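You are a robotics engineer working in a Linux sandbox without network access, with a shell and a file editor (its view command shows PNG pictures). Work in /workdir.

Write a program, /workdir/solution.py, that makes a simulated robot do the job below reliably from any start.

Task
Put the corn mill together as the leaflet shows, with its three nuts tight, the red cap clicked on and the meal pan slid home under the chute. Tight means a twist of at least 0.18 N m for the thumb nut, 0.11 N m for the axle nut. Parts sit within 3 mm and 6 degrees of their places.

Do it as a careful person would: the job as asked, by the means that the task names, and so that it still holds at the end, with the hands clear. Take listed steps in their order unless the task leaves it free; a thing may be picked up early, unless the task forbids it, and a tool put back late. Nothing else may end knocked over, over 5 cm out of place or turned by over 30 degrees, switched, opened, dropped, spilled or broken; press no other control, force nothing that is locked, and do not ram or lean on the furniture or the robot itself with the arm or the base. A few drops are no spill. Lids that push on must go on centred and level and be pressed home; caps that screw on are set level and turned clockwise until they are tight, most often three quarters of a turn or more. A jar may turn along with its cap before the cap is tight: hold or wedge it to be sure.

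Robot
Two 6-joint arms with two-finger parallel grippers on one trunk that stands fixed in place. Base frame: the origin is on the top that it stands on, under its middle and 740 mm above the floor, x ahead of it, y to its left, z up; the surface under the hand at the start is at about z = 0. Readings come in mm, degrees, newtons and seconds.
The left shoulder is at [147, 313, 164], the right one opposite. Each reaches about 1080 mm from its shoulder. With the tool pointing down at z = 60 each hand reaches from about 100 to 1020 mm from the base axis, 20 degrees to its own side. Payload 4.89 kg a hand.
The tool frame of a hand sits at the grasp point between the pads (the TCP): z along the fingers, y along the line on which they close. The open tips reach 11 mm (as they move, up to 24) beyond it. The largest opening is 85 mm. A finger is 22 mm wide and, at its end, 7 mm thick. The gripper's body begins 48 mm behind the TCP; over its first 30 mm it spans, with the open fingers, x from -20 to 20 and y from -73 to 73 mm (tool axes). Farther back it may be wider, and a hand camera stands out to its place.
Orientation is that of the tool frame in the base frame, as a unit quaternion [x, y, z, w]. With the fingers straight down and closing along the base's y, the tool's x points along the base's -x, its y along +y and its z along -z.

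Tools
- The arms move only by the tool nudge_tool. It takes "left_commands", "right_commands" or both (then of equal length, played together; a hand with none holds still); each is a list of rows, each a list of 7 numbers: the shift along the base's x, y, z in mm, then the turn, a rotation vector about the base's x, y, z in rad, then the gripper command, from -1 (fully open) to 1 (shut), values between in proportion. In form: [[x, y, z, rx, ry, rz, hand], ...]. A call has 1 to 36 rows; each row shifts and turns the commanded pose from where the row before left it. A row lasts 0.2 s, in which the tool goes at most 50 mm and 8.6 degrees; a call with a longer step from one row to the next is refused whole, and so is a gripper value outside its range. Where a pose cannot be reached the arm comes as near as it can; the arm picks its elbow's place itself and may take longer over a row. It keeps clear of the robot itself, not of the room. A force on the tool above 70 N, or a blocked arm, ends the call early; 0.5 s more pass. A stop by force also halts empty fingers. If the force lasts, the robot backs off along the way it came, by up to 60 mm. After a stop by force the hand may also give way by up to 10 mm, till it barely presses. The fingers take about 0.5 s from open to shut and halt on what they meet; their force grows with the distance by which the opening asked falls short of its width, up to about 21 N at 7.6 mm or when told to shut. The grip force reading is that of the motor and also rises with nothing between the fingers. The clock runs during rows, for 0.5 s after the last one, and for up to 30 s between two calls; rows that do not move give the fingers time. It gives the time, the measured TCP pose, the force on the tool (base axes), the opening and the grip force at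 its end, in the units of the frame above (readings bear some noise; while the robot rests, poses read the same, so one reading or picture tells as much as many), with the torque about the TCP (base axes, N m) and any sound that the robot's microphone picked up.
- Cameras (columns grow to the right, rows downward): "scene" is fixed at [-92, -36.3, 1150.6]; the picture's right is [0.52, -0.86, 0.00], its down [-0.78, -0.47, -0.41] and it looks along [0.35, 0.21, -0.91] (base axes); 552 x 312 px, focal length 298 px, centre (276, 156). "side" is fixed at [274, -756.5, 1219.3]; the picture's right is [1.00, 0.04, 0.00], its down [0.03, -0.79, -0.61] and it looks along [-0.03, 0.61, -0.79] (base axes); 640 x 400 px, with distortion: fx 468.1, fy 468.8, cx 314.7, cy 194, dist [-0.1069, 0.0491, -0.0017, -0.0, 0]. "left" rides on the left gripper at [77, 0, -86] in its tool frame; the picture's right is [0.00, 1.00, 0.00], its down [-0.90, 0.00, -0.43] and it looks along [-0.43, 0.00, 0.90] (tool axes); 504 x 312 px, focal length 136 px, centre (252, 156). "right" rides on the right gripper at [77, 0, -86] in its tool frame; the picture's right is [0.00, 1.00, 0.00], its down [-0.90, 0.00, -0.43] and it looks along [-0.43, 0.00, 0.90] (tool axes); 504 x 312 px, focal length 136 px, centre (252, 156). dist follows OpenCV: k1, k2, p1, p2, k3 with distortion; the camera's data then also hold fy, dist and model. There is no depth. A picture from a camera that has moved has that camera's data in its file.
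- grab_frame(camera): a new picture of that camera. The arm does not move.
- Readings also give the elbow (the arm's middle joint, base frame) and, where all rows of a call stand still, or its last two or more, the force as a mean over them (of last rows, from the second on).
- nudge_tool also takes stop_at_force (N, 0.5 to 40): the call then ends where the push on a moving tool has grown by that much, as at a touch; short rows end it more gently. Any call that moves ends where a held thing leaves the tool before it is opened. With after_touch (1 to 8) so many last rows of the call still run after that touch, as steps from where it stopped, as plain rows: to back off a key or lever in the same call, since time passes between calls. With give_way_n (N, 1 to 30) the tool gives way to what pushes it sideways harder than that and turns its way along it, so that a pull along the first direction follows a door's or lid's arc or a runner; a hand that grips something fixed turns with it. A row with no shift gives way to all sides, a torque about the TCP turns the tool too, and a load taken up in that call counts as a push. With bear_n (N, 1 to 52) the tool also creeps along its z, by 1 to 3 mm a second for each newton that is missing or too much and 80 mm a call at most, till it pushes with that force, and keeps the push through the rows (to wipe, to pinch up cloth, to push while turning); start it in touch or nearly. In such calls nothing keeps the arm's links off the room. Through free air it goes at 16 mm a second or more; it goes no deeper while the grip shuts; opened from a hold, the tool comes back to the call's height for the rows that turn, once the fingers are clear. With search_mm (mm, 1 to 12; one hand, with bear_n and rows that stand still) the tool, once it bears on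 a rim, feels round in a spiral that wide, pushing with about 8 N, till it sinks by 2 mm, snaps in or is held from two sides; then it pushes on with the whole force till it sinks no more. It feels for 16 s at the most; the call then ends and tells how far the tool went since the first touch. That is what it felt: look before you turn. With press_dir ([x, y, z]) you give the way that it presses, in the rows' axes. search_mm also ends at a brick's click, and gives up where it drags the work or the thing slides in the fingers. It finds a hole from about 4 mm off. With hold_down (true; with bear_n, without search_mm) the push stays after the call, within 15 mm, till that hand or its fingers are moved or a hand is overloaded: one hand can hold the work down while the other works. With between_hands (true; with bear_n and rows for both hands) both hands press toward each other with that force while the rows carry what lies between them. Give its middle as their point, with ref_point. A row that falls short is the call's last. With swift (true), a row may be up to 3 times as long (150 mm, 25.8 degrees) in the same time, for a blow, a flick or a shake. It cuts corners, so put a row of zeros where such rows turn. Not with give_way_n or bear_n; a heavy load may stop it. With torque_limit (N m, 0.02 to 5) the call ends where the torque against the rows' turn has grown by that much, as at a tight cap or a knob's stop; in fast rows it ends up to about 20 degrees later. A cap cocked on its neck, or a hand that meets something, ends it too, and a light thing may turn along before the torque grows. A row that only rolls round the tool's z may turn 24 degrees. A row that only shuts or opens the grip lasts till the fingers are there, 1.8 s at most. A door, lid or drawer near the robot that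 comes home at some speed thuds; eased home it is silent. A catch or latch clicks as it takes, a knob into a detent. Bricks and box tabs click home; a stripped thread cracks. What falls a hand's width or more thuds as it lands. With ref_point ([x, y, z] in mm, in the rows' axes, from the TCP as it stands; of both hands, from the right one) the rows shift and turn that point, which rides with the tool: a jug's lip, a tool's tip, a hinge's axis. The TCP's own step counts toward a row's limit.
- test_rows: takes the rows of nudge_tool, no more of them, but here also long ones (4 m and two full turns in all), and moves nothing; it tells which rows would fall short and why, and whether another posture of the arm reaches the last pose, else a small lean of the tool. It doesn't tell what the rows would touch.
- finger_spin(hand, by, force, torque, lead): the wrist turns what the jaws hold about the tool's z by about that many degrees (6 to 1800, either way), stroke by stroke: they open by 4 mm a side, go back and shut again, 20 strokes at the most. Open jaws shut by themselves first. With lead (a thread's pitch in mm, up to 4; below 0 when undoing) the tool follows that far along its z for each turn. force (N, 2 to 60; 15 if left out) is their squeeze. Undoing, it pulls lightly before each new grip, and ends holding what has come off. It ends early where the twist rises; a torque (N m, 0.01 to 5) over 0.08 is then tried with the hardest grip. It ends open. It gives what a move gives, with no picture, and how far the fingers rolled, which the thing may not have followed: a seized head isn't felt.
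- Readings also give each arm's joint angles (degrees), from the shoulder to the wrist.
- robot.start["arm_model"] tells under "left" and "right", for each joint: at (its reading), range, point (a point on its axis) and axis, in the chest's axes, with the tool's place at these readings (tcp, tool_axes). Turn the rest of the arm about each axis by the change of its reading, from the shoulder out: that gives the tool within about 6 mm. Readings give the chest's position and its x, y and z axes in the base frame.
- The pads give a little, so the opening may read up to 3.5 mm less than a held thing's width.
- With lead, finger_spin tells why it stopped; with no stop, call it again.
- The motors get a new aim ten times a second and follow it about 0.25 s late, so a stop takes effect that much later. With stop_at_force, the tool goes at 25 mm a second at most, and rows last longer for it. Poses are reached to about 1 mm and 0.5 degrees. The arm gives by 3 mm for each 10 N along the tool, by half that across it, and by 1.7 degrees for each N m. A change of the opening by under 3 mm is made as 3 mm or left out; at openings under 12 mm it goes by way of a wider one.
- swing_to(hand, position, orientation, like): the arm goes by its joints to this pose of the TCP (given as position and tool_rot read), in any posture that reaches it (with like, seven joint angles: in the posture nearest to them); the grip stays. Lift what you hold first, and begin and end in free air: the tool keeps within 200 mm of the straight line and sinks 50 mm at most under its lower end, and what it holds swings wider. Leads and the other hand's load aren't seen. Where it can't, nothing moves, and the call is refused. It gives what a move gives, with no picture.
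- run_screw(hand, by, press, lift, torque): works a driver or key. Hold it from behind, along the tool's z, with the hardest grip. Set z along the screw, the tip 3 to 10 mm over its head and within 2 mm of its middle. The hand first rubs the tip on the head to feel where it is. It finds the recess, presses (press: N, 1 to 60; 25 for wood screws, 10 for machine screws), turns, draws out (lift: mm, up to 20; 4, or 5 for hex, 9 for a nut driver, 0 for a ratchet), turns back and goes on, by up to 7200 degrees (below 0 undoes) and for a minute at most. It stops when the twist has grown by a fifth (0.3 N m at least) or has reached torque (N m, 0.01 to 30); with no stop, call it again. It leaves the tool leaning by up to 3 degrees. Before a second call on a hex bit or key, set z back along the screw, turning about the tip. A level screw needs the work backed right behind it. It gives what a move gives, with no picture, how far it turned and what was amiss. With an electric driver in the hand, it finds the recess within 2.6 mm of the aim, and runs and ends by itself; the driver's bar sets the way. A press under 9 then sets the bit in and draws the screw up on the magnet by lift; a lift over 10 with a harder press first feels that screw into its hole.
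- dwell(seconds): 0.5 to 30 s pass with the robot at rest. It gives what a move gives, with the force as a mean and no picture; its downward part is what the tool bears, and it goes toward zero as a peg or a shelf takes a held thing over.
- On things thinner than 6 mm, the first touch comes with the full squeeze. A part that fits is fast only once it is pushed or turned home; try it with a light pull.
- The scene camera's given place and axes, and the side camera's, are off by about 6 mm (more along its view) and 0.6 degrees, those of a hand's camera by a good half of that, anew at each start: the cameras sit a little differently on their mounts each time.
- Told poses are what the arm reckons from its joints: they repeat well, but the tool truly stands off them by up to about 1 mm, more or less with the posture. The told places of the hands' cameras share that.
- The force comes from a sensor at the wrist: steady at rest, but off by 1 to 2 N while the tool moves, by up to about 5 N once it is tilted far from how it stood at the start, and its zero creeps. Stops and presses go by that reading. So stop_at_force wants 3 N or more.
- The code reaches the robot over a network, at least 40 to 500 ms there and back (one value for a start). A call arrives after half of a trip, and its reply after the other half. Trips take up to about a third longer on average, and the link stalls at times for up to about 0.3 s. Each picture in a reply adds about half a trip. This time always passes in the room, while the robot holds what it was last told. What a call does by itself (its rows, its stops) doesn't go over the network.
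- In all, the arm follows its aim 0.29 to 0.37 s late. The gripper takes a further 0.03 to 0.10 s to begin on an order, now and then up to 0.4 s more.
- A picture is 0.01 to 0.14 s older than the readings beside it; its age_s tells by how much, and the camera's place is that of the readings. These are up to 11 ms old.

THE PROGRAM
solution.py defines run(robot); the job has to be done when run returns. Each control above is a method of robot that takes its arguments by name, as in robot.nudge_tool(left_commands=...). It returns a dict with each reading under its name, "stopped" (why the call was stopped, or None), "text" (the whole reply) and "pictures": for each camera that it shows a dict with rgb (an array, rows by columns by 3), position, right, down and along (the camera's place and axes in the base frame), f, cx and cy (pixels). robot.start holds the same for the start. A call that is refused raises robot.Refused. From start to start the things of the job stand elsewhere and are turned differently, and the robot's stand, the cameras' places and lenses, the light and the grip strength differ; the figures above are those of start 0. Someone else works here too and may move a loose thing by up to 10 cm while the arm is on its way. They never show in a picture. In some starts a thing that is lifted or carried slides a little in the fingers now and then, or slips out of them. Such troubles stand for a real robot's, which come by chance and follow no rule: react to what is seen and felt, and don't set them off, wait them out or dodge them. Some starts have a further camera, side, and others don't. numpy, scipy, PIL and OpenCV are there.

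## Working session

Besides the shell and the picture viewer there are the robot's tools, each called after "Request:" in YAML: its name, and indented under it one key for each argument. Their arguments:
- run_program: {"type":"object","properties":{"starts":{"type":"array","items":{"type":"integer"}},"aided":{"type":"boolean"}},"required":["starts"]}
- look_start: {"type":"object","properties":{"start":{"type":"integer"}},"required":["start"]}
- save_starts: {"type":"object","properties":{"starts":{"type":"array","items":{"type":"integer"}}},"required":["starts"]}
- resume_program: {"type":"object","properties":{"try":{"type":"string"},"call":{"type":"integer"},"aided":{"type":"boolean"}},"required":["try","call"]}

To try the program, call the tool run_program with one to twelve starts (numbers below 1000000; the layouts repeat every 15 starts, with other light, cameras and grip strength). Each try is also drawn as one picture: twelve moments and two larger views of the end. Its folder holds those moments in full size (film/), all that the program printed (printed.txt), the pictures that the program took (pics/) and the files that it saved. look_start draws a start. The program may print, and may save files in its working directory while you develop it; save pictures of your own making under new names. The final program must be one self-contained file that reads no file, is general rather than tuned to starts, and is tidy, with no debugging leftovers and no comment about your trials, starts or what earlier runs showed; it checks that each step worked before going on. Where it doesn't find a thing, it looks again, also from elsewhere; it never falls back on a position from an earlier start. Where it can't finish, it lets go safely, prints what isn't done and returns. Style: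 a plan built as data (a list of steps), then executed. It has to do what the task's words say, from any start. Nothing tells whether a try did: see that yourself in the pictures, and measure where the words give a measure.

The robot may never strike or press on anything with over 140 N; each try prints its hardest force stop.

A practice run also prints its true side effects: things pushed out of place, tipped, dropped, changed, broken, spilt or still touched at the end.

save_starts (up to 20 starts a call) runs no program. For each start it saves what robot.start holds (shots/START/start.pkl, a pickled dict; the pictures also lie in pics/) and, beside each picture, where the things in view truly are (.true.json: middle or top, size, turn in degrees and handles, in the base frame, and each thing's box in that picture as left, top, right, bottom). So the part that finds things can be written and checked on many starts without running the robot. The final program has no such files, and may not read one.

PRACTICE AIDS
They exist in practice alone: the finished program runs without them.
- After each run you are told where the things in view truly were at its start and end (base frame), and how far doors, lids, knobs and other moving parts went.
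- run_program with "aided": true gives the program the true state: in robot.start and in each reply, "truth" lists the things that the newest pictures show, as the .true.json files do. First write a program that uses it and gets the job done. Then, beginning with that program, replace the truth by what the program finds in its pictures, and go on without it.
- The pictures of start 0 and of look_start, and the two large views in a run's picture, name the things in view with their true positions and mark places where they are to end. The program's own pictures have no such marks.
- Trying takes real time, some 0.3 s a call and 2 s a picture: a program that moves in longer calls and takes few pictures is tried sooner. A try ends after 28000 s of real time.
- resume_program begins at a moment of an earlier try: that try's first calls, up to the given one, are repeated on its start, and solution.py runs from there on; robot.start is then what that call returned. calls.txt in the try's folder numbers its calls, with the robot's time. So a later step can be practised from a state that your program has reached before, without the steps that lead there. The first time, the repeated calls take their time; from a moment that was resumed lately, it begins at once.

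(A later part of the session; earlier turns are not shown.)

```bash
cd /workdir; for s in 38 40; do echo == $s; cut -c1-210 runs/019_start$s/log.txt; done
```

```text
== 38
[82] prepared {'left': array([310.13,  80.24,  -0.42]), 'right': array([309.7 ,  79.62,  -0.67])} 16 [('axle nut', np.float64(0.44))]
[82] PICK meal pan [ 150. -264.] left lean 0 worth 11.7 park 160 call 46
[118]   lifted w 55.9 held [-18.06   0.    32.26] true-est [-1.3  0.   2. ] yaw 0.5 tilt 0/0.1
[121]   measured [-0.11  0.05 -0.98] match 0.54 true-est [-0.6  0.   2.6] yaw 0.0 tilt 0/0.3
[126]   sink to 8.6 stop foot [-107.7    0.1   12.7] F [0.4 0.4 1.7] true-est [ 1.6 -0.4 -2.7] yaw 0.0 tilt 0/0.3 
[126] !! meal pan: the pan does not stand between its rails
[132]   measured [-0.28 -0.15 -0.46] match 0.64 true-est [-0.5  0.   2.9] yaw 0.4 tilt 1/0.3
[140] PICK meal pan [ 170. -120.] left lean 0 worth 13.2 park 45 call 68
[166]   lifted w 55.9 held [ 0.09  0.   32.79] true-est [0.7 0.4 1.3] yaw -0.3 tilt 0/0.1
[169]   measured [-0.27  0.04 -0.59] match 0.49 true-est [ 0.4 -0.2  2.5] yaw -0.3 tilt 0/1.2
[174]   sink to 8.6 stop foot [-107.7   -0.6   12.5] F [-0.2  0.4  0.4] true-est [ 0.6 -0.6 -2.5] yaw -0.3 tilt 1/0.1 
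[174] !! meal pan: the pan does not stand between its rails
[179]   measured [0.04 0.12 0.48] match 0.56 true-est [ 0.1 -0.6  2.2] yaw -0.4 tilt 1/0.2
[187] PICK meal pan [ 170. -120.] left lean 0 worth 14.4 park 45 call 91
[196]   lifted w 55.9 held [ 0.61  0.   32.93] true-est [-0.8 -0.4  0.9] yaw 0.0 tilt 0/0.3
[199]   measured [-0.34  0.   -1.03] match 0.52 true-est [-0.5 -0.6  2. ] yaw 0.0 tilt 0/1.0
[203]   sink to 8.6 stop foot [-107.5    0.2   12.8] F [0.7 0.7 1.1] true-est [ 0.4 -0.5 -2.8] yaw 0.0 tilt 1/0.1 
[203] !! meal pan: the pan does not stand between its rails
[210]   measured [0.01 0.11 0.83] match 0.49 true-est [ 0.1 -0.4  2.2] yaw -0.2 tilt 1/0.1
[218] PICK meal pan [ 170. -120.] left lean 0 worth 14.4 park 45 call 112
[226]   lifted w 55.9 held [-17.56   0.    32.58] true-est [ 0.9 -0.1  1.4] yaw -0.2 tilt 0/0.3
[230]   measured [-0.33  0.03  0.02] match 0.44 true-est [1.2 0.1 1.2] yaw 0.2 tilt 0/1.4
[235]   sink to 8.6 stop foot [-108.3    0.1   12.3] F [0.8 0.1 1.1] true-est [ 0.2 -0.3 -2.3] yaw 0.3 tilt 1/0.3 
[235] !! meal pan: the pan does not stand between its rails
[240]   measured [-0.69  0.11  1.63] match 0.53 true-est [ 0.7 -0.9  1.1] yaw -0.3 tilt 1/2.8
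[248] PICK meal pan [ 170. -120.] left lean 0 worth 14.4 park 45 call 133
[257]   lifted w 55.9 held [ 0.09  0.   33.74] true-est [-1.1 -0.7  1.3] yaw 0.3 tilt 0/0.2
[259]   measured [-0.38  0.14 -0.64] match 0.50 true-est [-0.6 -0.3  2.1] yaw 0.2 tilt 0/1.1
[264]   sink to 8.6 stop foot [-107.8   -0.3   12.7] F [0.5 0.4 0.7] true-est [ 0.6  0.  -2.7] yaw 0.3 tilt 1/0.1 
[264] !! meal pan: the pan does not stand between its rails
[269]   measured [ 0.01  0.03 -0.16] match 0.49 true-est [-1.1 -0.2  3.1] yaw 0.6 tilt 1/0.6
[277] PICK meal pan [ 170. -120.] left lean 0 worth 14.4 park 45 call 154
[286]   lifted w 55.9 held [-0.05  0.   33.  ] true-est [-1.   0.1  1.2] yaw 0.5 tilt 0/0.2
[288]   measured [-0.2   0.1  -1.09] match 0.55 true-est [-0.6 -0.6  2.7] yaw 0.4 tilt 0/0.7
[293]   sink to 8.6 stop foot [-107.9    0.5   13.2] F [0.4 0.  1.1] true-est [ 0.8 -0.8 -3.2] yaw 0.4 tilt 0/0.4 
[293] !! meal pan: the pan does not stand between its rails
[298]   measured [0.1  0.05 0.8 ] match 0.55 true-est [-0.4 -0.   2.3] yaw 0.8 tilt 1/0.5
[306] PICK meal pan [ 170. -120.] left lean 0 worth 14.4 park 45 call 175
[313]   lifted w 55.9 held [-0.7   0.   33.17] true-est [-0.7  0.5  1.2] yaw 0.0 tilt 0/0.2
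[316]   measured [-0.11  0.01  0.22] match 0.41 true-est [-0.3 -0.5  1.1] yaw 0.1 tilt 0/0.2
[321]   sink to 8.6 stop foot [-108.     0.9   11.5] F [1.  0.4 1. ] true-est [ 0.9 -0.1 -1.5] yaw 0.1 tilt 0/0.3 
[328] DONE meal pan (array([-72.7,   1.4,  10. ]), 90.0, 0) call 192
[328] PICK thrust ring [328. 238.] left lean 0 worth 12.7 park 45 call 192
[337]   lifted w 28.1 held [-0.34  0.   25.86] true-est [ 1.6 -0.4  0.4] yaw 0.0 tilt 0/0.0
[340]   measured [-0.04 -0.1   0.54] match 0.60 true-est [ 1.2 -0.  -0.4] yaw 0.0 tilt 0/0.3
[347]   sink to 119.5 stop foot [ -0.1   0.4 172.4] F [1.1 0.4 1.4] true-est [-1.  -0.6  0.6] yaw 0.0 tilt 0/0.5 
[354]   stay {'bear_n': 8, 'search_mm': 4} moved [  0.6   0.4 -61.7] F [0.5 0.8 1.2] stopped in row 3 (left hand): it sank and bears again, or is held from true-est [-0.9 -1.1  0.3] yaw 0.0 tilt 1/0.1 
[354]   sink to 119.5 free foot [  0.7   0.8 110.7] F [0.5 0.8 1.2] true-est [-0.9 -1.1  0.3] yaw 0.0 tilt 1/0.1 
[357] DONE thrust ring (array([ 0.3,  0.4, 63. ]), -80.0, 0) call 209
[357] PICK square drive sleeve [269. -57.] left lean 0 worth 14.4 park 45 call 209
[366]   lifted w 16.1 held [-0.16  0.   99.05] true-est [ 1.1 -0.3  0.2] yaw 0.5 tilt 0/0.3
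[369]   measured [-0.23 -0.02 -0.05] match 0.36 true-est [ 1.2 -0.6  0.6] yaw 0.1 tilt 0/0.3
[376]   sink to 69.1 stop foot [  0.5  -0.2 172.9] F [ 0.4  0.7 -1.1] true-est [-1.6 -0.1  0.1] yaw 0.1 tilt 0/0.3 
[387]   stay {'bear_n': 8, 'search_mm': 4} moved [  0.6   0.8 -79.9] F [ 0.6  0.5 -0.9]  true-est [-0.8 -0.5  0. ] yaw 0.0 tilt 0/0.1 
[389]   sink to 69.1 stop foot [ 0.8  0.  71.5] F [ 0.5  0.5 -1.4] true-est [-0.9 -0.3 -0.5] yaw 0.0 tilt 0/0.1 
[392] DONE square drive sleeve (array([ 0.3,  0.4, 71. ]), -90.0, 0) call 227
[392] PICK cone burr [438. 208.] left lean 0 worth 12.8 park 45 call 227
[398] !! cone burr: the cone burr is not between the fingers
[400] PICK cone burr [439. 208.] left lean 0 worth 13.0 park 45 call 233
[400] !! cone burr: the cone burr has been moved
[400] PICK cone burr [455. 274.] left lean 0 worth 12.9 park 45 call 234
[410]   lifted w 51.6 held [ 0.39  0.   21.66] true-est [ 1.3 -0.7  0.1] yaw -1.3 tilt 0/0.1
[413]   measured [ 0.11 -0.06  0.11] match 0.40 true-est [1.5 0.1 0.4] yaw -1.1 tilt 0/0.1
[420]   sink to 122.5 stop foot [  0.9   0.2 168.9] F [ 0.3  0.1 -1.9] true-est [-0.1 -1.5  0.1] yaw -1.1 tilt 0/0.1 
[430]   stay {'bear_n': 8, 'search_mm': 4} moved [ -1.6   1.5 -53.4] F [ 2.3 -0.1 -2.6] stopped in row 3 (left hand): it sank and bears again, or is held from true-est [-0.6 -1.9 -0.5] yaw -0.1 tilt 0/0.3 
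[430]   sink to 122.5 free foot [ -0.6   1.7 115.5] F [ 2.3 -0.1 -2.6] true-est [-0.6 -1.9 -0.5] yaw -0.1 tilt 0/0.3 
[433] DONE cone burr (array([ 0.3,  0.4, 74. ]), -91.0, 0) call 251
[433] PICK feed worm [334. 597.] left lean 0 worth 10.1 park 45 call 251
[444]   lifted w 34.8 held [-0.67  0.   44.99] true-est [ 0.1 -0.7  0. ] yaw 2.7 tilt 0/0.2
[451]   measured [-0.02  0.33 -1.03] match 0.46 true-est [ 0.2 -0.7  1.6] yaw 2.0 tilt 0/0.5
[462]   sink to 96.1 stop foot [-0.5  0.1 99.2] F [ 0.7 -0.2  1.2] true-est [ 0.4 -0.4 -1.2] yaw 2.0 tilt 0/0.3 
[465] DONE feed worm (array([ 0.3,  0.4, 98. ]), -88.0, 0) call 267
[465] PICK burr ring [266. 409.] left lean 0 worth 11.8 park 45 call 267
[478]   lifted w 28.1 held [-63.01   0.    26.53] true-est [1.7 0.1 0.3] yaw 0.5 tilt 0/0.3
[486]   measured [ 0.06  0.31 -0.06] match 0.34 true-est [ 1.8 -0.3  0.6] yaw -0.3 tilt 0/0.5
[494]   sink to 78.1 stop foot [  0.6  -0.6 115.9] F [-0.5 -1.4 -2.9] true-est [ 0.3  1.3 -0.9] yaw 0.3 tilt 0/0.1 
[514]   stay {'bear_n': 8, 'search_mm': 4} moved [ -0.9  -1.8 -38.1] F [-0.3 10.7  7.7]  true-est [-0.6  1.7  0.7] yaw -0.5 tilt 0/1.3 
[515]   sink to 78.1 stop foot [ 0.2 -2.9 79.3] F [ 1.5  3.1 -1. ] true-est [-0.3  1.7  0.7] yaw -0.5 tilt 0/1.3 
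[519] DONE burr ring (array([ 0.3, -0.6, 80. ]), 90.0, 0) call 284
[519] PICK corn hopper [ 368. -359.] right lean 0 worth 12.0 park 45 call 284
[536]   lifted w 28.1 held [-77.97   0.    24.77] true-est [ 0.3  0.1 -0.1] yaw -0.3 tilt 0/0.1
[546]   measured [ 0.   -0.05  0.98] match 0.15 true-est [ 1.   0.  -0.5] yaw 0.2 tilt 0/0.1
[556]   sink to 89.8 free foot [-0.5  0.3 90.8] F [0.  0.5 2.9] true-est [-0.2 -0.9  1.2] yaw -0.3 tilt 0/0.2 
[560] DONE corn hopper (array([-0.7, -0.6, 92. ]), 90.0, 0) call 301
[560] PICK stud spacer [ 422. -109.] right lean 0 worth 12.4 park 45 call 301
[568]   lifted w 19.6 held [ 0.4   0.   25.97] true-est [-1.  -0.4  0.1] yaw 0.0 tilt 0/0.0
[572]   measured [-0.09 -0.06  0.04] match 0.48 true-est [-0.3  0.2  0.1] yaw 0.0 tilt 0/0.3
[579]   sink to 94.8 stop foot [ 0.  87.8 97.1] F [0.5 1.  0.8] true-est [ 0.3  0.6 -0.1] yaw 0.0 tilt 0/0.5 
[582] DONE stud spacer (array([ 0.3, 88.4, 97. ]), 158.0, 0) call 317
[582] PICK stud spacer [140.   1.] right lean 0 worth 12.4 park 45 call 317
[591]   lifted w 19.9 held [ 0.11  0.   26.21] true-est [-0.6 -0.1  0.3] yaw 0.0 tilt 0/0.2
[593]   measured [-0.01  0.02 -0.26] match 0.46 true-est [-0.6 -0.1  0.8] yaw 0.0 tilt 0/0.2
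[597]   sink to 94.8 stop foot [  0.2 -88.   97.3] F [-0.2  1.   0.9] true-est [ 0.1  0.4 -0.3] yaw 0.0 tilt 0/0.2 
[600] DONE stud spacer (array([  0.3, -87.6,  97. ]), -140.0, 0) call 331
[600] PICK thumb nut [146.  80.] right lean 0 worth 14.3 park 45 call 331
[609]   lifted w 27.1 held [-0.03  0.   28.98] true-est [ 0.3 -0.   0.4] yaw 0.0 tilt 0/0.2
[611]   measured [ 0.01 -0.05  0.92] match 0.81 true-est [-0.2  0.3 -0.6] yaw 0.0 tilt 0/0.1
[618]   sink to 109.5 stop foot [  0.4  87.9 110.4] F [ 0.6  0.1 -0.2] true-est [-0.1  0.4  0.6] yaw 0.0 tilt 0/0.2 
[625]   stroke 317.0 False T 0.04 F [-0.1  0.2  3.2] w 27.1 true-est [0.1 0.1 0.4] yaw 0.0 tilt 0/0.4 
[633]   stroke 316.0 False T 0.04 F [0.1 0.2 2.7] w 28.1 true-est [ 0.4 -0.2  0.7] yaw 0.0 tilt 0/0.5 
[640]   stroke 316.0 False T 0.05 F [-0.2 -0.3  3.1] w 27.1 true-est [ 0.  -0.1  1.2] yaw 0.0 tilt 0/0.4 
[648]   stroke 316.0 False T 0.04 F [0.1 0.  3.1] w 28.1 true-est [0.1 0.1 1.4] yaw 0.0 tilt 0/0.6 
[655]   stroke 316.0 False T 0.04 F [-0.2  0.4  3.5] w 27.1 true-est [ 0.1 -0.1  1.8] yaw 0.0 tilt 0/0.5 
[663]   stroke 316.0 False T 0.05 F [-0.3  0.5  2.7] w 28.1 true-est [ 0.1 -0.3  3.1] yaw 0.0 tilt 0/0.4 
[670]   stroke 316.0 False T 0.09 F [0.7 0.  0. ] w 27.1 true-est [ 0.2 -0.   3.9] yaw 0.0 tilt 0/0.6 
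[675]   stroke 22.0 True T -0.02 F [0.3 0.3 0.6] w 27.6 true-est [ 0.4 -0.2  4.6] yaw 0.0 tilt 0/0.3 
[683]   tighten True T 0.32 slack 0.02 
[687] DONE thumb nut (array([  0.3,  88.4, 105. ]), 148.0, 0) call 360
[687] PICK thumb nut [ 350. -153.] right lean 0 worth 14.0 park 45 call 360
[697]   lifted w 28.1 held [-0.13  0.   29.04] true-est [0.3 0.5 0.6] yaw 0.0 tilt 2/0.0
[700]   measured [-0.08 -0.01  0.6 ] match 0.82 true-est [ 0.2 -0.2 -0.3] yaw 0.0 tilt 2/0.3
[706]   sink to 109.5 free foot [  0.4 -87.5 110.3] F [ 0.4 -0.7  1.3] true-est [-0.1 -0.1  0.7] yaw 0.0 tilt 0/0.3 
[714]   stroke 316.0 False T 0.03 F [0.  0.2 3.8] w 27.1 true-est [0.4 0.4 0.8] yaw 0.0 tilt 0/0.1 
[721]   stroke 316.0 False T 0.04 F [-2.4  3.4  3.2] w 28.1 true-est [ 0.  -0.2  1.4] yaw 0.0 tilt 0/0.5 
[730]   stroke 316.0 False T 0.04 F [-1.9  3.8  3.1] w 27.1 true-est [-0.1 -0.1  1.4] yaw 0.0 tilt 0/0.3 
[739]   stroke 316.0 False T 0.03 F [0.7 0.3 0.4] w 28.1 true-est [ 0.2 -0.   2.7] yaw 0.0 tilt 0/0.1 
[746]   stroke 316.0 False T 0.05 F [0.1 0.5 3.5] w 27.1 true-est [0.4 0.5 2.8] yaw 0.0 tilt 0/0.2 
[754]   stroke 316.0 False T 0.05 F [-0.4  0.8  0.3] w 28.1 true-est [0.2 0.5 4.4] yaw 0.0 tilt 0/0.1 
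[760]   stroke 179.0 True T -0.02 F [-0.4  1.6 -0.3] w 27.1 true-est [ 0.1 -0.   4.1] yaw 0.0 tilt 0/0.0 
[773]   tighten False T 0.22 slack 0.02 
[778]   stroke 2.0 True T -0.2 F [0.4 0.8 0.5] w 27.1 true-est [0.2 0.  4.4] yaw 0.0 tilt 0/0.2 
[780]   tighten True T 0.32 slack 0.02 
[783] DONE thumb nut (array([  0.3, -87.6, 105. ]), 174.0, 0) call 394
[783] PICK mill crank [567. 417.] left lean 0 worth 13.3 park 45 call 394
[805]   lifted w 34.0 held [-1.9   0.   28.83] true-est [0.1 0.4 0.5] yaw 0.1 tilt 0/0.1
[806]   measured [0.01 0.01 0.42] match 0.33 true-est [ 0.6 -0.   0. ] yaw -0.3 tilt 0/0.1
[815] PICK mill crank [490. 340.] left lean 0 worth 14.8 park 45 call 409
[828]   lifted w 34.0 held [-0.27  0.   29.47] true-est [ 1.3 -0.  -0.4] yaw -0.5 tilt 0/0.1
[828]   measured [ 0.13  0.04 -0.4 ] match 0.34 true-est [ 1.2 -0.1  0. ] yaw -0.4 tilt 0/1.0
[836] PICK mill crank [490. 340.] left lean 0 worth 14.8 park 45 call 422
[849]   lifted w 34.0 held [-0.47  0.   28.93] true-est [-0.2  0.   0.2] yaw -0.0 tilt 0/0.2
[849]   measured [ 0.08 -0.02  0.28] match 0.31 true-est [-0.2  0.1 -0.1] yaw 0.0 tilt 0/0.3
[857] PICK mill crank [490. 340.] left lean 0 worth 14.8 park 45 call 435
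[868]   lifted w 34.0 held [ 0.23  0.   28.71] true-est [ 0.8  0.5 -0.3] yaw -0.0 tilt 0/0.1
[868]   measured [ 0.08 -0.01 -0.13] match 0.33 true-est [ 0.7  0.5 -0.2] yaw 0.0 tilt 0/0.4
[877] !! Not done: spacing collar, mill crank, axle nut, crank grip, grip cap (the spacing collar cannot be reached)
[877] END
== 40
[92] prepared {'left': array([310.79, -20.58,   0.  ]), 'right': array([310.09, -19.75,  -0.2 ])} 16 []
[92] PICK meal pan [ 206. -238.] left lean 0 worth 12.3 park 10 call 48
[127]   lifted w 56.0 held [-17.89   0.    34.39] true-est [-1.1 -0.4  1. ] yaw -0.4 tilt 0/0.2
[133]   measured [ 0.09 -0.38  0.17] match 0.60 true-est [0.7 0.8 0.7] yaw 0.3 tilt 0/0.5
[139]   sink to 9.0 stop foot [-107.8   -0.7   11. ] F [0.7 0.1 0.1] true-est [-1.   0.3 -1. ] yaw -0.2 tilt 0/0.1 
[147] DONE meal pan (array([-73.1,  -0.3,  10. ]), 90.0, 0) call 67
[147] PICK thrust ring [359. 154.] left lean 0 worth 12.4 park 45 call 67
[160]   lifted w 28.0 held [ 0.15  0.   26.05] true-est [ 0.4  0.1 -0.2] yaw 0.0 tilt 0/0.1
[164]   measured [-0.05 -0.09 -1.6 ] match 0.54 true-est [ 0.1 -0.2  1.2] yaw 0.0 tilt 0/0.4
[171]   sink to 119.5 stop foot [  0.1  -0.  174.5] F [0.7 0.1 0.2] true-est [-0.9 -0.4 -1.5] yaw 0.0 tilt 0/0.4 
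[178]   stay {'bear_n': 8, 'search_mm': 4} moved [  0.1   0.3 -61.2] F [ 1.6 -0.2  0.3] stopped in row 3 (left hand): it sank and bears again, or is held from true-est [-1.   0.1 -2.3] yaw 0.0 tilt 1/0.3 
[178]   sink to 119.5 free foot [  0.2   0.5 113.3] F [ 1.6 -0.2  0.3] true-est [-1.   0.1 -2.3] yaw 0.0 tilt 1/0.3 
[181] DONE thrust ring (array([-0.1, -0.3, 63. ]), 101.0, 0) call 85
[181] PICK square drive sleeve [337. 375.] left lean 0 worth 13.4 park 45 call 85
[192] !! square drive sleeve: the square drive sleeve did not come up with the hand
[193] PICK square drive sleeve [337. 375.] left lean 0 worth 14.1 park 45 call 93
[200]   lifted w 16.0 held [ 0.28  0.   99.3 ] true-est [ 0.7 -1.  -0.3] yaw 0.5 tilt 0/0.2
[204]   measured [ 0.13  0.03 -0.86] match 0.65 true-est [ 1.6 -0.4  1.4] yaw -0.1 tilt 0/0.3
[211]   sink to 69.5 stop foot [ -0.6  -1.1 174. ] F [ 0.5  0.4 -1.1] true-est [-1.2  0.7 -1. ] yaw -0.1 tilt 0/0.4 
[222]   stay {'bear_n': 8, 'search_mm': 4} moved [  0.9   0.1 -80.3] F [ 1.4 -0.2 -1.4]  true-est [-1.   0.4 -0.7] yaw -0.1 tilt 1/0.4 
[225]   sink to 69.5 stop foot [-0.1 -0.9 71.4] F [-0.1  0.4 -0.1] true-est [-0.7  0.4 -0.4] yaw -0.1 tilt 1/0.4 
[228] DONE square drive sleeve (array([-0.1, -0.3, 71. ]), 90.0, 0) call 110
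[228] PICK cone burr [259. 157.] left lean 0 worth 12.6 park 45 call 110
[239]   lifted w 52.0 held [-0.47  0.   21.83] true-est [ 1.5 -0.9  1.2] yaw 1.1 tilt 0/0.2
[241]   measured [ 0.12 -0.06  0.24] match 0.44 true-est [ 1.3 -0.6  0.8] yaw 0.4 tilt 0/0.3
[250]   sink to 122.5 free foot [  0.5   0.5 122.4] F [ 0.7 -0.5 -2. ] true-est [-1.3  1.1 -0.4] yaw 0.8 tilt 0/0.2 
[253] DONE cone burr (array([-0.1,  0.7, 74. ]), -89.0, 0) call 125
[253] PICK feed worm [517. 357.] left lean 0 worth 10.8 park 45 call 125
[264]   lifted w 34.8 held [-0.11  0.   44.53] true-est [ 1.4 -0.4  0.7] yaw -0.5 tilt 0/0.1
[268]   measured [ 0.06  0.   -0.49] match 0.64 true-est [ 0.6 -0.8  1.1] yaw -0.4 tilt 0/0.1
[280]   sink to 96.5 stop foot [ 0.   0.1 99.3] F [ 0.2 -0.4 -0.1] true-est [-0.8  1.4 -1.3] yaw -0.4 tilt 0/0.2 
[283] DONE feed worm (array([-0.1,  0.7, 98. ]), 90.0, 0) call 141
[283] PICK burr ring [ 60. 219.] right lean 0 worth 10.6 park 45 call 141
[303]   lifted w 28.0 held [-61.97   0.    24.72] true-est [1.5 0.1 2.1] yaw 0.2 tilt 0/0.4
[307]   measured [0.02 0.23 0.75] match 0.37 true-est [ 2.2 -0.  -0. ] yaw 0.0 tilt 0/0.9
[316]   sink to 78.3 stop foot [  0.7  -0.4 116.6] F [-0.4  0.8 -1.7] true-est [ 0.2 -1.8  0.4] yaw 0.0 tilt 0/0.4 
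[321]   stay {'bear_n': 8, 'search_mm': 4} moved [ -0.7   1.  -37.2] F [-0.2  2.  -1.6] stopped in row 3 (right hand): it sank and bears again, or is held fro true-est [ 0.4 -1.9  0.4] yaw -0.4 tilt 0/0.5 
[322]   sink to 78.3 free foot [-0.5  0.7 79.6] F [ 0.3  1.7 -1. ] true-est [ 0.4 -1.9  0.4] yaw -0.4 tilt 0/0.6 
[326] DONE burr ring (array([-0.1, -1.3, 80. ]), -90.0, 0) call 159
[326] PICK corn hopper [ 406. -329.] right lean 0 worth 13.7 park 45 call 159
[339]   lifted w 28.0 held [-77.76   0.    24.93] true-est [0.1 0.3 0.3] yaw -0.3 tilt 0/0.4
[343]   measured [0.07 0.04 2.09] match 0.18 true-est [ 0.2  0.3 -0.9] yaw 0.1 tilt 0/1.2
[352]   sink to 90.3 free foot [ 0.6 -0.4 90.8] F [-0.2  0.6  1.4] true-est [ 0.3 -0.8  1.2] yaw 0.1 tilt 1/0.5 
[356] DONE corn hopper (array([ 0.9, -1.3, 92. ]), 90.0, 0) call 173
[356] PICK stud spacer [431.  28.] right lean 0 worth 12.6 park 45 call 173
[366]   lifted w 20.0 held [-0.01  0.   25.39] true-est [ 1.7 -0.2  0.1] yaw 0.0 tilt 0/0.0
[367]   measured [-0.08  0.03  0.58] match 0.41 true-est [ 1.  -0.3 -0.5] yaw 0.0 tilt 0/0.0
[372]   sink to 95.3 stop foot [ -0.2  87.6 116.4] F [-0.2  1.5  0.4] true-est [ 0.1 -1.8  0.6] yaw 0.0 tilt 0/0.0 
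[382]   stay {'bear_n': 8, 'search_mm': 4} moved [ -1.    1.2 -21. ] F [0.1 0.6 1.1] stopped in row 3 (right hand): it sank and bears again, or is held fro true-est [-0.3 -1.   1.6] yaw 0.0 tilt 0/0.7 
[383]   sink to 95.3 free foot [-0.9 88.7 95.5] F [0.6 0.2 1.1] true-est [-0.2 -1.   1.5] yaw 0.0 tilt 0/0.7 
[386] DONE stud spacer (array([-1.1, 87.7, 97. ]), 72.0, 0) call 190
[386] PICK stud spacer [ 315. -154.] right lean 0 worth 2.7 park 45 call 190
[397]   lifted w 19.6 held [-0.02  0.   26.15] true-est [ 1.1 -0.2 -0.1] yaw 0.0 tilt 0/0.0
[399]   measured [-0.09  0.04 -2.06] match 0.35 true-est [1.2 0.5 2.2] yaw 0.0 tilt 1/0.3
[406]   sink to 95.3 stop foot [  0.3 -88.   98.9] F [-0.3  0.7  1.5] true-est [-0.4 -1.2 -1.9] yaw 0.0 tilt 0/0.2 
[409] DONE stud spacer (array([ -0.1, -89.3,  97. ]), -63.0, 0) call 206
[409] PICK thumb nut [410. -91.] right lean 0 worth 14.4 park 45 call 206
[419]   lifted w 27.2 held [-0.3  0.  28.4] true-est [ 0.5  0.1 -0.5] yaw 0.0 tilt 1/0.0
[422]   measured [-0.12  0.18 -0.52] match 0.76 true-est [ 0.6 -0.4  0. ] yaw 0.0 tilt 0/0.3
[426]   sink to 109.5 stop foot [ -0.3  88.6 111.6] F [-0.2  0.2  1.1] true-est [ 0.2 -0.9 -0.6] yaw 0.0 tilt 0/0.3 
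[434]   stroke 316.0 False T 0.02 F [-0.2 -0.3  0.5] w 28.0 true-est [-0.3 -0.  -0.4] yaw 0.0 tilt 0/0.1 
[443]   stroke 316.0 False T 0.04 F [-0.8  0.4 -0.1] w 27.2 true-est [-0.2  0.1 -0.2] yaw 0.0 tilt 0/0.2 
[451]   stroke 316.0 False T 0.03 F [-1.2  0.1  0.7] w 28.0 true-est [0.  0.2 0.2] yaw 0.0 tilt 0/0.1 
[460]   stroke 316.0 False T 0.03 F [-0.7 -0.3  3.2] w 27.2 true-est [-0.1  0.4  0.3] yaw 0.0 tilt 0/0.3 
[467]   stroke 316.0 False T 0.02 F [-0.7  0.4  0.7] w 28.0 true-est [0.  0.3 0.8] yaw 0.0 tilt 0/0.1 
[478]   stroke 316.0 False T 0.03 F [-0.6 -0.4  3.2] w 27.2 true-est [-0.1  0.   1.8] yaw 0.0 tilt 0/0.1 
[486]   stroke 314.0 True T -0.06 F [-0.8  0.  -0.1] w 28.0 true-est [-0.2 -0.1  2.6] yaw 0.0 tilt 0/0.1 
[486]   tighten False T -0.06 slack 0.0 
[491]   stroke 8.0 True T -0.08 F [-2.9 -0.7  0. ] w 26.8 true-est [0.  0.1 2.5] yaw 0.0 tilt 0/0.4 
[496]   tighten True T 0.27 slack 0.0 
[500] DONE thumb nut (array([ -0.1,  87.7, 105. ]), 161.0, 0) call 232
[500] PICK thumb nut [ 325. -448.] right lean 0 worth 13.2 park 45 call 232
[512]   lifted w 28.0 held [-0.51  0.   28.52] true-est [1.2 0.1 0.3] yaw 0.0 tilt 1/0.0
[515]   measured [-0.09  0.17 -0.04] match 0.76 true-est [1.1 0.4 0.2] yaw 0.0 tilt 1/0.2
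[518]   sink to 109.5 stop foot [ -0.1 -87.7 116.6] F [-0.4  0.2 -0.7] true-est [ 1.1 -1.5 -0.6] yaw 0.0 tilt 1/0.2 
[526]   stay {'bear_n': 8, 'search_mm': 4} moved [ 0.6 -1.5 -7.3] F [-1.5  0.4  0.9] stopped in row 3 (right hand): it sank and bears again, or is held fro true-est [-0.4  0.7  1.7] yaw 0.0 tilt 0/0.5 
[526]   sink to 109.5 free foot [  0.3 -88.9 109.3] F [-1.5  0.4  0.9] true-est [-0.4  0.7  1.7] yaw 0.0 tilt 0/0.5 
[532]   stroke 317.0 False T 0.02 F [-1.5  0.4  3.1] w 27.6 true-est [-0.3 -0.1  1.7] yaw 0.0 tilt 0/0.5 
[540]   stroke 316.0 False T 0.03 F [-0.3  0.1  0.8] w 27.6 true-est [-0.4  0.1  2.5] yaw 0.0 tilt 0/0.3 
[548]   stroke 316.0 False T 0.01 F [-1.   0.3  0.5] w 27.6 true-est [-0.2 -0.1  2.7] yaw 0.0 tilt 0/0.5 
[558]   stroke 316.0 False T 0.03 F [-0.6  0.5  0.6] w 27.6 true-est [0.1 0.3 2.8] yaw 0.0 tilt 0/0.1 
[567]   stroke 316.0 False T 0.0 F [-1.6  0.1  3.7] w 27.6 true-est [-0.1 -0.2  3. ] yaw 0.0 tilt 0/0.5 
[576]   stroke 316.0 False T 0.04 F [-0.9 -0.1  2.9] w 27.2 true-est [-0.1 -0.2  4.4] yaw 0.0 tilt 0/0.2 
[583]   stroke 159.0 True T -0.09 F [1.4 1.8 0. ] w 27.6 true-est [-0.5 -0.2  4.2] yaw 0.0 tilt 0/0.2 
[596]   tighten False T 0.23 slack 0.03 
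[601]   stroke 151.0 True T -0.13 F [-0.6  0.7  0.1] w 27.2 true-est [0.7 0.6 4.5] yaw 0.0 tilt 0/0.1 
[614]   tighten False T 0.26 slack 0.03 
[618]   stroke 6.0 True T -0.21 F [-0.4  0.4  0.5] w 26.8 true-est [-0.1  0.   4.1] yaw 0.0 tilt 0/0.3 
[631]   tighten False T 0.19 slack 0.03 
[636]   stroke 222.0 True T -0.01 F [-0.4  0.6  0.8] w 27.2 true-est [-0.5  0.1  5. ] yaw 0.0 tilt 0/0.2 
[648]   tighten False T 0.2 slack 0.03 
[653]   stroke 21.0 True T -0.06 F [-1.3 -1.   1.4] w 27.6 true-est [-0.5 -0.1  4.9] yaw 0.0 tilt 0/0.5 
[665]   tighten False T 0.13 slack 0.03 
[668]   stroke 18.0 True T -0.19 F [1.2 0.1 0.4] w 27.2 true-est [-0.5  0.   4.6] yaw 0.0 tilt 0/0.2 
[680]   tighten False T 0.22 slack 0.03 
[684]   stroke 75.0 True T -0.06 F [-0.9 -0.2  0.5] w 27.6 true-est [-0.2 -0.1  4.8] yaw 0.0 tilt 0/0.2 
[696]   tighten False T 0.13 slack 0.03 
[700]   stroke 15.0 True T -0.08 F [-0.3  0.2  0.5] w 27.6 true-est [-0.4 -0.1  5.2] yaw 0.0 tilt 0/0.4 
[714]   tighten False T 0.19 slack 0.03 
[718]   stroke 102.0 True T -0.12 F [-0.5 -0.2  1. ] w 27.2 true-est [-0.2  0.1  5.4] yaw 0.0 tilt 0/0.2 
[730]   tighten False T 0.29 slack 0.03 
[734]   stroke 106.0 True T -0.02 F [-0.2  0.   0.3] w 27.2 true-est [-0.2  0.5  5.5] yaw 0.0 tilt 0/0.5 
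[747]   tighten False T 0.19 slack 0.03 
[752]   stroke 178.0 True T -0.24 F [2.1 1.5 0.2] w 27.2 true-est [ 0.  -0.1  5.7] yaw 0.0 tilt 0/0.2 
[764]   tighten False T 0.26 slack 0.03 
[769]   stroke 2.0 True T -0.25 F [-0.6  0.3  0.7] w 27.2 true-est [0.4 0.1 5.7] yaw 0.0 tilt 0/0.5 
[783]   tighten False T 0.18 slack 0.03 
[787]   stroke 9.0 True T 0.03 F [-1.  -0.3  0.7] w 27.2 true-est [-0.1  0.2  5.6] yaw 0.0 tilt 0/0.3 
[801]   tighten False T 0.14 slack 0.03 
[804]   stroke 16.0 True T -0.06 F [-0.6 -0.4  0.6] w 27.6 true-est [-0.6 -0.   5.4] yaw 0.0 tilt 0/0.2 
[819]   tighten False T 0.08 slack 0.03 
[822]   stroke 15.0 True T -0.02 F [-0.6  0.1  0.6] w 27.2 true-est [-0.2  0.1  5.3] yaw 0.0 tilt 0/0.1 
[837]   tighten False T 0.09 slack 0.03 
[840]   stroke 20.0 True T -0.23 F [-1.1 -0.1  0.5] w 27.2 true-est [ 0.3 -0.1  4.9] yaw 0.0 tilt 0/0.4 
[852]   tighten False T 0.14 slack 0.03 
[855]   stroke 11.0 True T -0.04 F [-0.7  0.   0. ] w 27.2 true-est [-0.5 -0.2  5.1] yaw 0.0 tilt 0/0.4 
[869]   tighten False T 0.11 slack 0.03 
[873]   stroke 13.0 True T -0.01 F [-0.9  0.4  0.2] w 27.2 true-est [-0.2 -0.1  4.8] yaw 0.0 tilt 0/0.3 
[886]   tighten False T 0.14 slack 0.03 
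[890]   stroke 52.0 True T -0.23 F [-0.1 -0.2  1.1] w 27.2 true-est [-0.1 -0.1  4.8] yaw 0.0 tilt 0/0.4 
[902]   tighten False T 0.0 slack 0.03 
[906]   stroke 6.0 True T -0.24 F [ 0.   0.2 -0.3] w 26.8 true-est [-0.8 -0.1  4.4] yaw 0.0 tilt 0/0.5 
[919]   tighten False T 0.17 slack 0.03 
[922]   stroke 15.0 True T -0.09 F [-1.4 -0.3  0.6] w 27.6 true-est [-0.8  0.   4.4] yaw 0.0 tilt 0/0.2 
[935]   tighten False T 0.1 slack 0.03 
[938]   stroke 17.0 True T -0.05 F [-1.  -0.8  0.1] w 27.6 true-est [-0.1 -0.2  4.3] yaw 0.0 tilt 0/0.3 
[951]   tighten False T 0.12 slack 0.03 
[954]   stroke 24.0 True T -0.11 F [-0.9  0.3  0.6] w 28.0 true-est [-0.6  0.1  4.3] yaw 0.0 tilt 0/0.3 
[966]   tighten False T 0.13 slack 0.03 
[969]   stroke 20.0 True T -0.1 F [-1.  -0.4  0. ] w 27.6 true-est [ 0.  -0.2  4.2] yaw 0.0 tilt 0/0.4 
[982]   tighten False T 0.1 slack 0.03 
[985]   stroke 20.0 True T -0.21 F [-0.2 -0.7  1. ] w 27.2 true-est [-0.8  0.1  3.8] yaw 0.0 tilt 0/0.3 
[996]   tighten False T 0.17 slack 0.03 
[1001]   stroke 131.0 True T -0.03 F [-1.4 -0.2  0.9] w 27.2 true-est [-0.4 -0.1  4.3] yaw 0.0 tilt 0/0.2 
[1013]   tighten False T 0.21 slack 0.03 
[1020]   stroke 316.0 True T -0.05 F [-1.1 -0.6  0.6] w 27.2 true-est [-0.   0.3  5.9] yaw 0.0 tilt 0/0.3 
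[1020]   tighten False T -0.05 slack 0.03 
[1025]   stroke 5.0 True T -0.25 F [-1.2 -0.3  0.3] w 27.6 true-est [-0.3 -0.1  5.9] yaw 0.0 tilt 0/0.3 
[1037]   tighten False T 0.24 slack 0.03 
[1041]   stroke 178.0 True T -0.18 F [-1.   0.1  1.6] w 28.0 true-est [-0.2  0.3  5.4] yaw 0.0 tilt 0/0.3 
[1054]   tighten False T 0.16 slack 0.03 
[1058]   stroke 24.0 True T -0.2 F [ 0.8 -1.4  0.4] w 28.0 true-est [ 1.6 -0.4  5.8] yaw 0.0 tilt 0/0.6 
[1070]   tighten False T 0.1 slack 0.03 
[1070] !! thumb nut: nudge_tool was refused: row 2 steps farther than a row can; nothing moved
[1074] !! thumb nut: the right arm did not arrive: stopped in row 7 (right hand): the held thing left the tool; the commanded pose is now the measured one
[1082] !! thumb nut: the thumb nut does not sit in the fingers as it did
[1084] PICK thumb nut [ 428. -140.] right lean 0 worth 14.6 park 45 call 518
[1086] !! thumb nut: the thumb nut is no longer where it was
[1200] !! Not done: thumb nut, spacing collar, mill crank, axle nut, crank grip, grip cap (the thumb nut was not found)
[1200] END
```

```bash
cd /workdir; ls runs; ls runs/019_start40 | grep -v '^v[0-9]'; grep -l finger_spin runs/*/calls.txt; cut -c1-200 runs/019_start44/log.txt | grep -v -e measured -e lifted | head -120
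```

```text
002_start1
003_start0
004_start0
005_start14
006_start0
007_start0
008_start14
009_start0
010_start14
011_start14
012_start14
013_start14
014_start14
015_start14
016_start15
016_start16
016_start17
016_start18
016_start19
016_start20
017_start9
018_start21
018_start22
018_start24
018_start26
018_start27
018_start30
018_start31
018_start32
019_start35
019_start38
019_start40
019_start44
calls.txt
film
film.png
log.txt
pics
printed.txt
solution.py
state01.pkl
state02.pkl
state03.pkl
state04.pkl
state05.pkl
state06.pkl
state07.pkl
state08.pkl
state09.pkl
state10.pkl
runs/014_start14/calls.txt
[86] prepared {'left': array([310.74, -70.16,  -0.24]), 'right': array([309.42, -71.01,  -0.17])} 16 []
[86] PICK meal pan [ 303. -534.] right lean 0 worth 13.6 park 45 call 46
[126]   sink to 8.8 stop foot [-107.8    0.6   10.4] F [-0.5  0.3  1. ] true-est [-0.6  0.5 -0.4] yaw 0.1 tilt 0/0.2 
[134] DONE meal pan (array([-72.4,   1. ,  10. ]), -90.0, 0) call 64
[134] PICK thrust ring [144. -23.] right lean 0 worth 12.9 park 45 call 64
[155]   sink to 119.5 stop foot [  0.2   0.  174. ] F [ 0.  -0.2  0.8] true-est [ 1.4  1.  -1. ] yaw 0.0 tilt 0/0.1 
[163]   stay {'bear_n': 8, 'search_mm': 4} moved [ -0.4   0.1 -61.5] F [0.3 0.2 1. ] stopped in row 3 (right hand): it sank and bears again, or is held fro true-est [ 0.8  1.  -1.5] yaw 0.0 tilt 0/0.2
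[163]   sink to 119.5 free foot [ -0.2  -0.  112.5] F [0.3 0.2 1. ] true-est [ 0.8  1.  -1.5] yaw 0.0 tilt 0/0.2 
[167] DONE thrust ring (array([ 0.6,  1. , 63. ]), 129.0, 0) call 81
[167] PICK square drive sleeve [446. 110.] right lean 0 worth 14.1 park 45 call 81
[188]   sink to 69.3 stop foot [  0.    0.6 172. ] F [0.9 0.3 1.2] true-est [-0.4  0.4  1. ] yaw 0.2 tilt 0/0.5 
[198]   stay {'bear_n': 8, 'search_mm': 4} moved [  0.8   1.5 -80.2] F [ 1.5  0.2 -0.8]  true-est [1.8 0.5 0.2] yaw 0.2 tilt 0/1.4 
[201]   sink to 69.3 stop foot [-1.8  0.5 70.1] F [0.5 0.2 0.3] true-est [2.4 0.5 0.9] yaw 0.2 tilt 0/1.6 
[204] DONE square drive sleeve (array([-0.4,  1. , 71. ]), 90.0, 0) call 99
[204] PICK cone burr [445.  17.] right lean 0 worth 12.7 park 45 call 99
[228]   sink to 122.5 free foot [  0.2   0.1 122.4] F [ 0.1 -0.3 -2.3] true-est [ 0.4  0.9 -0.4] yaw 0.9 tilt 0/0.1 
[231] DONE cone burr (array([-0.4,  1. , 74. ]), 0.0, 0) call 115
[231] PICK feed worm [450. 204.] right lean 0 worth 10.3 park 45 call 115
[240] !! feed worm: the feed worm was not gripped
[244] PICK feed worm [448. 201.] right lean 0 worth 10.9 park 45 call 123
[246] !! feed worm: the feed worm has been moved
[246] PICK feed worm [535. 191.] right lean 0 worth 10.6 park 45 call 125
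[269]   sink to 96.3 stop foot [ 0.3  0.5 98.3] F [-0.3  0.   0.7] true-est [-0.7  0.5 -0.3] yaw -1.0 tilt 0/0.2 
[272] DONE feed worm (array([-0.4,  1. , 98. ]), -1.0, 0) call 140
[272] PICK burr ring [254. 133.] right lean 0 worth 12.6 park 45 call 140
[298]   sink to 78.3 stop foot [  1.3   0.  116.5] F [ 0.2  0.  -2.8] true-est [ 0.3  0.  -0.5] yaw -0.4 tilt 0/0.4 
[306]   stay {'bear_n': 8, 'search_mm': 4} moved [ -2.    1.8 -36.2] F [ 1.2  0.1 -2.1] stopped in row 3 (right hand): it sank and bears again, or is held fro true-est [ 1.   0.4 -0.8] yaw 0.2 tilt 0/
[307]   sink to 78.3 stop foot [-1.3  1.6 80.8] F [ 0.1 -0.3 -1.7] true-est [ 0.9  0.4 -0.8] yaw 0.1 tilt 0/0.2 
[311] DONE burr ring (array([-0.4,  2. , 80. ]), -90.0, 0) call 158
[311] PICK corn hopper [ 481. -407.] right lean 0 worth 13.6 park 45 call 158
[342]   sink to 90.3 free foot [-0.3 -1.  91.4] F [0.  0.6 1.8] true-est [-0.1  1.   0.6] yaw 0.0 tilt 0/0.7 
[345] DONE corn hopper (array([-0.4,  0. , 92. ]), 90.0, 0) call 174
[345] PICK stud spacer [ 134. -105.] right lean 0 worth 12.4 park 45 call 174
[366]   sink to 95.3 stop foot [ 0.4 88.  97.4] F [ 0.3 -0.3  1.2] true-est [ 0.1  1.1 -0.4] yaw 0.0 tilt 0/0.0 
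[369] DONE stud spacer (array([ 0.6, 89. , 97. ]), 81.0, 0) call 190
[369] PICK stud spacer [ 242. -207.] right lean 0 worth 12.3 park 45 call 190
[388]   sink to 95.3 stop foot [  0.3 -88.   98.6] F [-0.1 -0.2  1.3] true-est [ 0.2  1.  -1.6] yaw 0.0 tilt 0/0.3 
[391] DONE stud spacer (array([  0.6, -87. ,  97. ]), 89.0, 0) call 204
[391] PICK thumb nut [ 428. -134.] right lean 0 worth 14.3 park 45 call 204
[402] !! thumb nut: the thumb nut did not come up with the hand
[403] PICK thumb nut [ 426. -135.] right lean 0 worth 14.5 park 45 call 212
[421]   sink to 109.5 stop foot [  0.7  87.8 111.3] F [ 0.5 -0.3 -0.2] true-est [-0.1  1.2 -0.3] yaw 0.0 tilt 0/0.1 
[428]   stroke 316.0 False T 0.05 F [ 2.3 -1.1  2.2] w 27.5 true-est [ 0.6  1.2 -0.6] yaw 0.0 tilt 0/0.3 
[436]   stroke 316.0 False T 0.02 F [ 4.2 -0.8 -0.2] w 27.5 true-est [0.6 1.3 0.2] yaw 0.0 tilt 0/0.3 
[444]   stroke 316.0 False T 0.0 F [0.6 0.  3. ] w 27.3 true-est [0.6 1.2 0.4] yaw 0.0 tilt 0/0.4 
[455]   stroke 316.0 False T 0.04 F [ 3.4 -0.4 -0.7] w 27.9 true-est [0.8 1.2 0.9] yaw 0.0 tilt 0/0.3 
[462]   stroke 316.0 False T 0.04 F [ 3.2 -1.5  1.9] w 27.3 true-est [0.6 1.5 1.1] yaw 0.0 tilt 0/0.3 
[472]   stroke 316.0 False T 0.04 F [ 3.  -0.6  2. ] w 27.9 true-est [0.8 1.3 2.1] yaw 0.0 tilt 0/0.3 
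[480]   stroke 316.0 True T -0.05 F [ 0.4 -0.4 -0.2] w 27.3 true-est [0.5 1.  3.2] yaw 0.0 tilt 0/0.2 
[480]   tighten False T -0.05 slack 0.03 
[484]   stroke 0.0 True T -0.04 F [ 0.   0.2 -0.5] w 27.9 true-est [0.6 0.5 3.4] yaw 0.0 tilt 0/0.5 
[499]   tighten False T 0.49 slack 0.03 
[504]   stroke 316.0 False T 0.32 F [-1.5  0.  -0.6] w 27.9 true-est [0.7 1.7 2.7] yaw 0.0 tilt 0/0.3 
[510]   stroke 5.0 True T -0.03 F [ 0.   0.7 -0.6] w 27.3 true-est [0.5 0.3 3.7] yaw 0.0 tilt 0/0.4 
[512]   tighten True T 0.37 slack 0.03 
[516] DONE thumb nut (array([  0.6,  89. , 105. ]), 66.0, 0) call 246
[516] PICK thumb nut [ 392. -231.] right lean 0 worth 14.2 park 45 call 246
[537]   sink to 109.5 stop foot [  0.3 -87.4 111.1] F [0.5 0.6 0.1] true-est [ 0.3  0.4 -0.1] yaw 0.0 tilt 0/0.3 
[543]   stroke 316.0 False T 0.06 F [0.2 3.1 2.4] w 27.5 true-est [ 0.1 -0.1 -0.3] yaw 0.0 tilt 0/0.5 
[551]   stroke 316.0 False T 0.04 F [1.1 3.7 1.7] w 27.3 true-est [ 0.1  0.3 -0.3] yaw 0.0 tilt 0/0.5 
[560]   stroke 316.0 False T 0.05 F [ 1.5  4.5 -0.2] w 27.9 true-est [0.5 0.5 0.8] yaw 0.0 tilt 0/0.4 
[568]   stroke 316.0 False T 0.03 F [0.  4.  2.5] w 27.3 true-est [0.7 0.5 0.8] yaw 0.0 tilt 0/0.4 
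[577]   stroke 316.0 False T 0.06 F [-0.4  3.8  2.3] w 27.9 true-est [0.3 0.3 1. ] yaw 0.0 tilt 0/0.5 
[585]   stroke 316.0 False T 0.01 F [-0.8 -0.5  2.3] w 27.3 true-est [0.6 0.4 2.7] yaw 0.0 tilt 0/0.3 
[591]   stroke 110.0 True T -0.06 F [-0.9  0.5  0.4] w 27.9 true-est [0.5 0.6 2.5] yaw 0.0 tilt 0/0.3 
[604]   tighten False T 0.16 slack 0.04 
[609]   stroke 28.0 True T -0.21 F [ 0.7  0.3 -0.1] w 27.3 true-est [0.5 0.4 2.8] yaw 0.0 tilt 0/0.2 
[615]   tighten True T 0.33 slack 0.04 
[618] DONE thumb nut (array([  0.6, -87. , 105. ]), 26.0, 0) call 282
[618] PICK axle nut [ 156. -149.] right lean 0 worth 14.3 park 45 call 282
[644] PICK mill crank [509. 299.] left lean 0 worth 13.4 park 45 call 296
[676] PICK mill crank [470. 260.] left lean 0 worth 14.7 park 45 call 311
[699] PICK mill crank [430. 220.] left lean 0 worth 14.8 park 45 call 324
[722] !! Not done: spacing collar, mill crank, axle nut, crank grip, grip cap (the spacing collar cannot be reached)
[722] END
```

```bash
cd /workdir; grep -n finger_spin runs/014_start14/calls.txt | cut -c1-250; cat runs/014_start14/printed.txt | cut -c1-330 | tail -60; ls dev
```

```text
244:244 396.6 s finger_spin
245:245 444.9 s finger_spin
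   truth thumb nut [  82.5 -159.9    8. ] 7.0 0 [0.0, 15.0]
   truth thumb nut [118.5 -63.9   8. ] 136.0 0 [0.0, 15.0]
[362] down [  82.8 -161.1   28.5] F [-0.9 -0.3  0.8] T [0.04, -0.12, 0.0] w 44.3 0.0 |  
[363] shut [  82.8 -161.1   28.6] F [-0.7 -0.5  0.2] T [0.07, -0.07, 0.0] w 27.7 33.8 |  
[366] lifted [  82.8 -161.    58.8] F [-0.1 -1.  -0.6] T [0.12, -0.01, -0.01] w 27.7 33.3 |  
   truth thumb nut [  82.5 -160.9   38. ] 8.0 2 [30.0, 46.0]
   truth thumb nut [118.5 -63.9   8. ] 136.0 0 [0.0, 15.0]
[377] to 130.6 [ -0.4 -87.8 144.5] F [-1.   0.9  0. ] T [0.05, -0.12, 0.0] w 27.7 33.7 | stopped in row 5 (right hand): the force on the tool changed 
   >> ["stopped in row 5 (right hand): the force on the tool changed by as much as was asked; the commanded pose now lies on the row's line, as far along as the tool got"] ['stopped', 'text', 'clock', 'taken', 'truth', 'pictures', 'arm_model', 'stopped in row 5 (right hand)']
   truth thumb nut [  0.5 -88.9 123. ] 98.0 1 [116.0, 131.0]
   truth thumb nut [118.5 -63.9   8. ] 136.0 0 [0.0, 15.0]
[397] spin {'by': 360, 'force': 15, 'torque': 0.25, 'lead': 1.0} yaw -90 [ -0.2 -87.4 144.5] F [-0.7 -0.4 -0.2] T [0.04, -0.11, -0.02] w 41.8 0.1 |  
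   >> ['fingers rolled: 360.0', 'strokes: 3'] ['stopped', 'text', 'clock', 'taken', 'truth', 'pictures', 'arm_model', 'stopped in row 5 (right hand)', 'fingers rolled', 'strokes']
   truth thumb nut [  0.5 -87.9 118. ] 100.0 0 [110.0, 125.0]
   truth thumb nut [118.5 -63.9   8. ] 136.0 0 [0.0, 15.0]
79.36727476119995
[445] spin {'by': 720, 'force': 15, 'torque': 0.25, 'lead': 1.0} yaw -90 [ -0.3 -88.5 141.9] F [-0.1 -0.2  0.7] T [0.02, -0.01, -0.01] w 41.0 0.0 |  
   >> ['fingers rolled: 720.0', 'strokes: 5'] ['stopped', 'text', 'clock', 'taken', 'truth', 'pictures', 'arm_model', 'stopped in row 5 (right hand)', 'fingers rolled', 'strokes']
   truth thumb nut [  0.5 -87.9 116. ] 104.0 0 [108.0, 123.0]
   truth thumb nut [118.5 -63.9   8. ] 136.0 0 [0.0, 15.0]
157.6884593963623
   truth thumb nut [  0.5 -87.9 116. ] 104.0 0 [108.0, 123.0]
   truth thumb nut [118.5 -63.9   8. ] 136.0 0 [0.0, 15.0]
log.py
rec.py
x1.py
x2.py
x3.py
x_base.py
```

```bash
cd /workdir; tail -5 runs/019_start40/calls.txt | cut -c1-250; cat runs/019_start40/printed.txt | head -30 | cut -c1-400; sed -n 225,262p runs/019_start40/calls.txt | cut -c1-200
```

```text
564 1190.5 s grab_frame
565 1193.1 s nudge_tool
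566 1193.2 s grab_frame
567 1199.6 s nudge_tool
568 1199.8 s grab_frame
225 490.8 s nudge_tool
226 492.4 s nudge_tool
227 494.0 s nudge_tool
228 495.2 s nudge_tool
229 496.4 s nudge_tool
230 497.6 s nudge_tool
231 499.6 s nudge_tool
232 499.8 s grab_frame
233 504.9 s nudge_tool
234 505.1 s grab_frame
235 506.8 s nudge_tool
236 508.4 s nudge_tool
237 508.6 s grab_frame
238 509.9 s nudge_tool
239 511.9 s nudge_tool
240 515.1 s nudge_tool
241 515.3 s grab_frame
242 516.8 s nudge_tool
243 518.5 s nudge_tool
244 526.2 s nudge_tool
245 531.6 s nudge_tool
246 540.4 s nudge_tool
247 548.0 s nudge_tool
248 558.4 s nudge_tool
249 566.6 s nudge_tool
250 576.3 s nudge_tool
251 582.8 s nudge_tool
252 584.3 s nudge_tool
253 585.9 s nudge_tool
254 587.5 s nudge_tool
255 589.1 s nudge_tool
256 590.7 s nudge_tool
257 592.3 s nudge_tool
258 593.9 s nudge_tool
259 595.5 s nudge_tool
260 601.3 s nudge_tool
261 602.9 s nudge_tool
262 604.3 s nudge_tool
```

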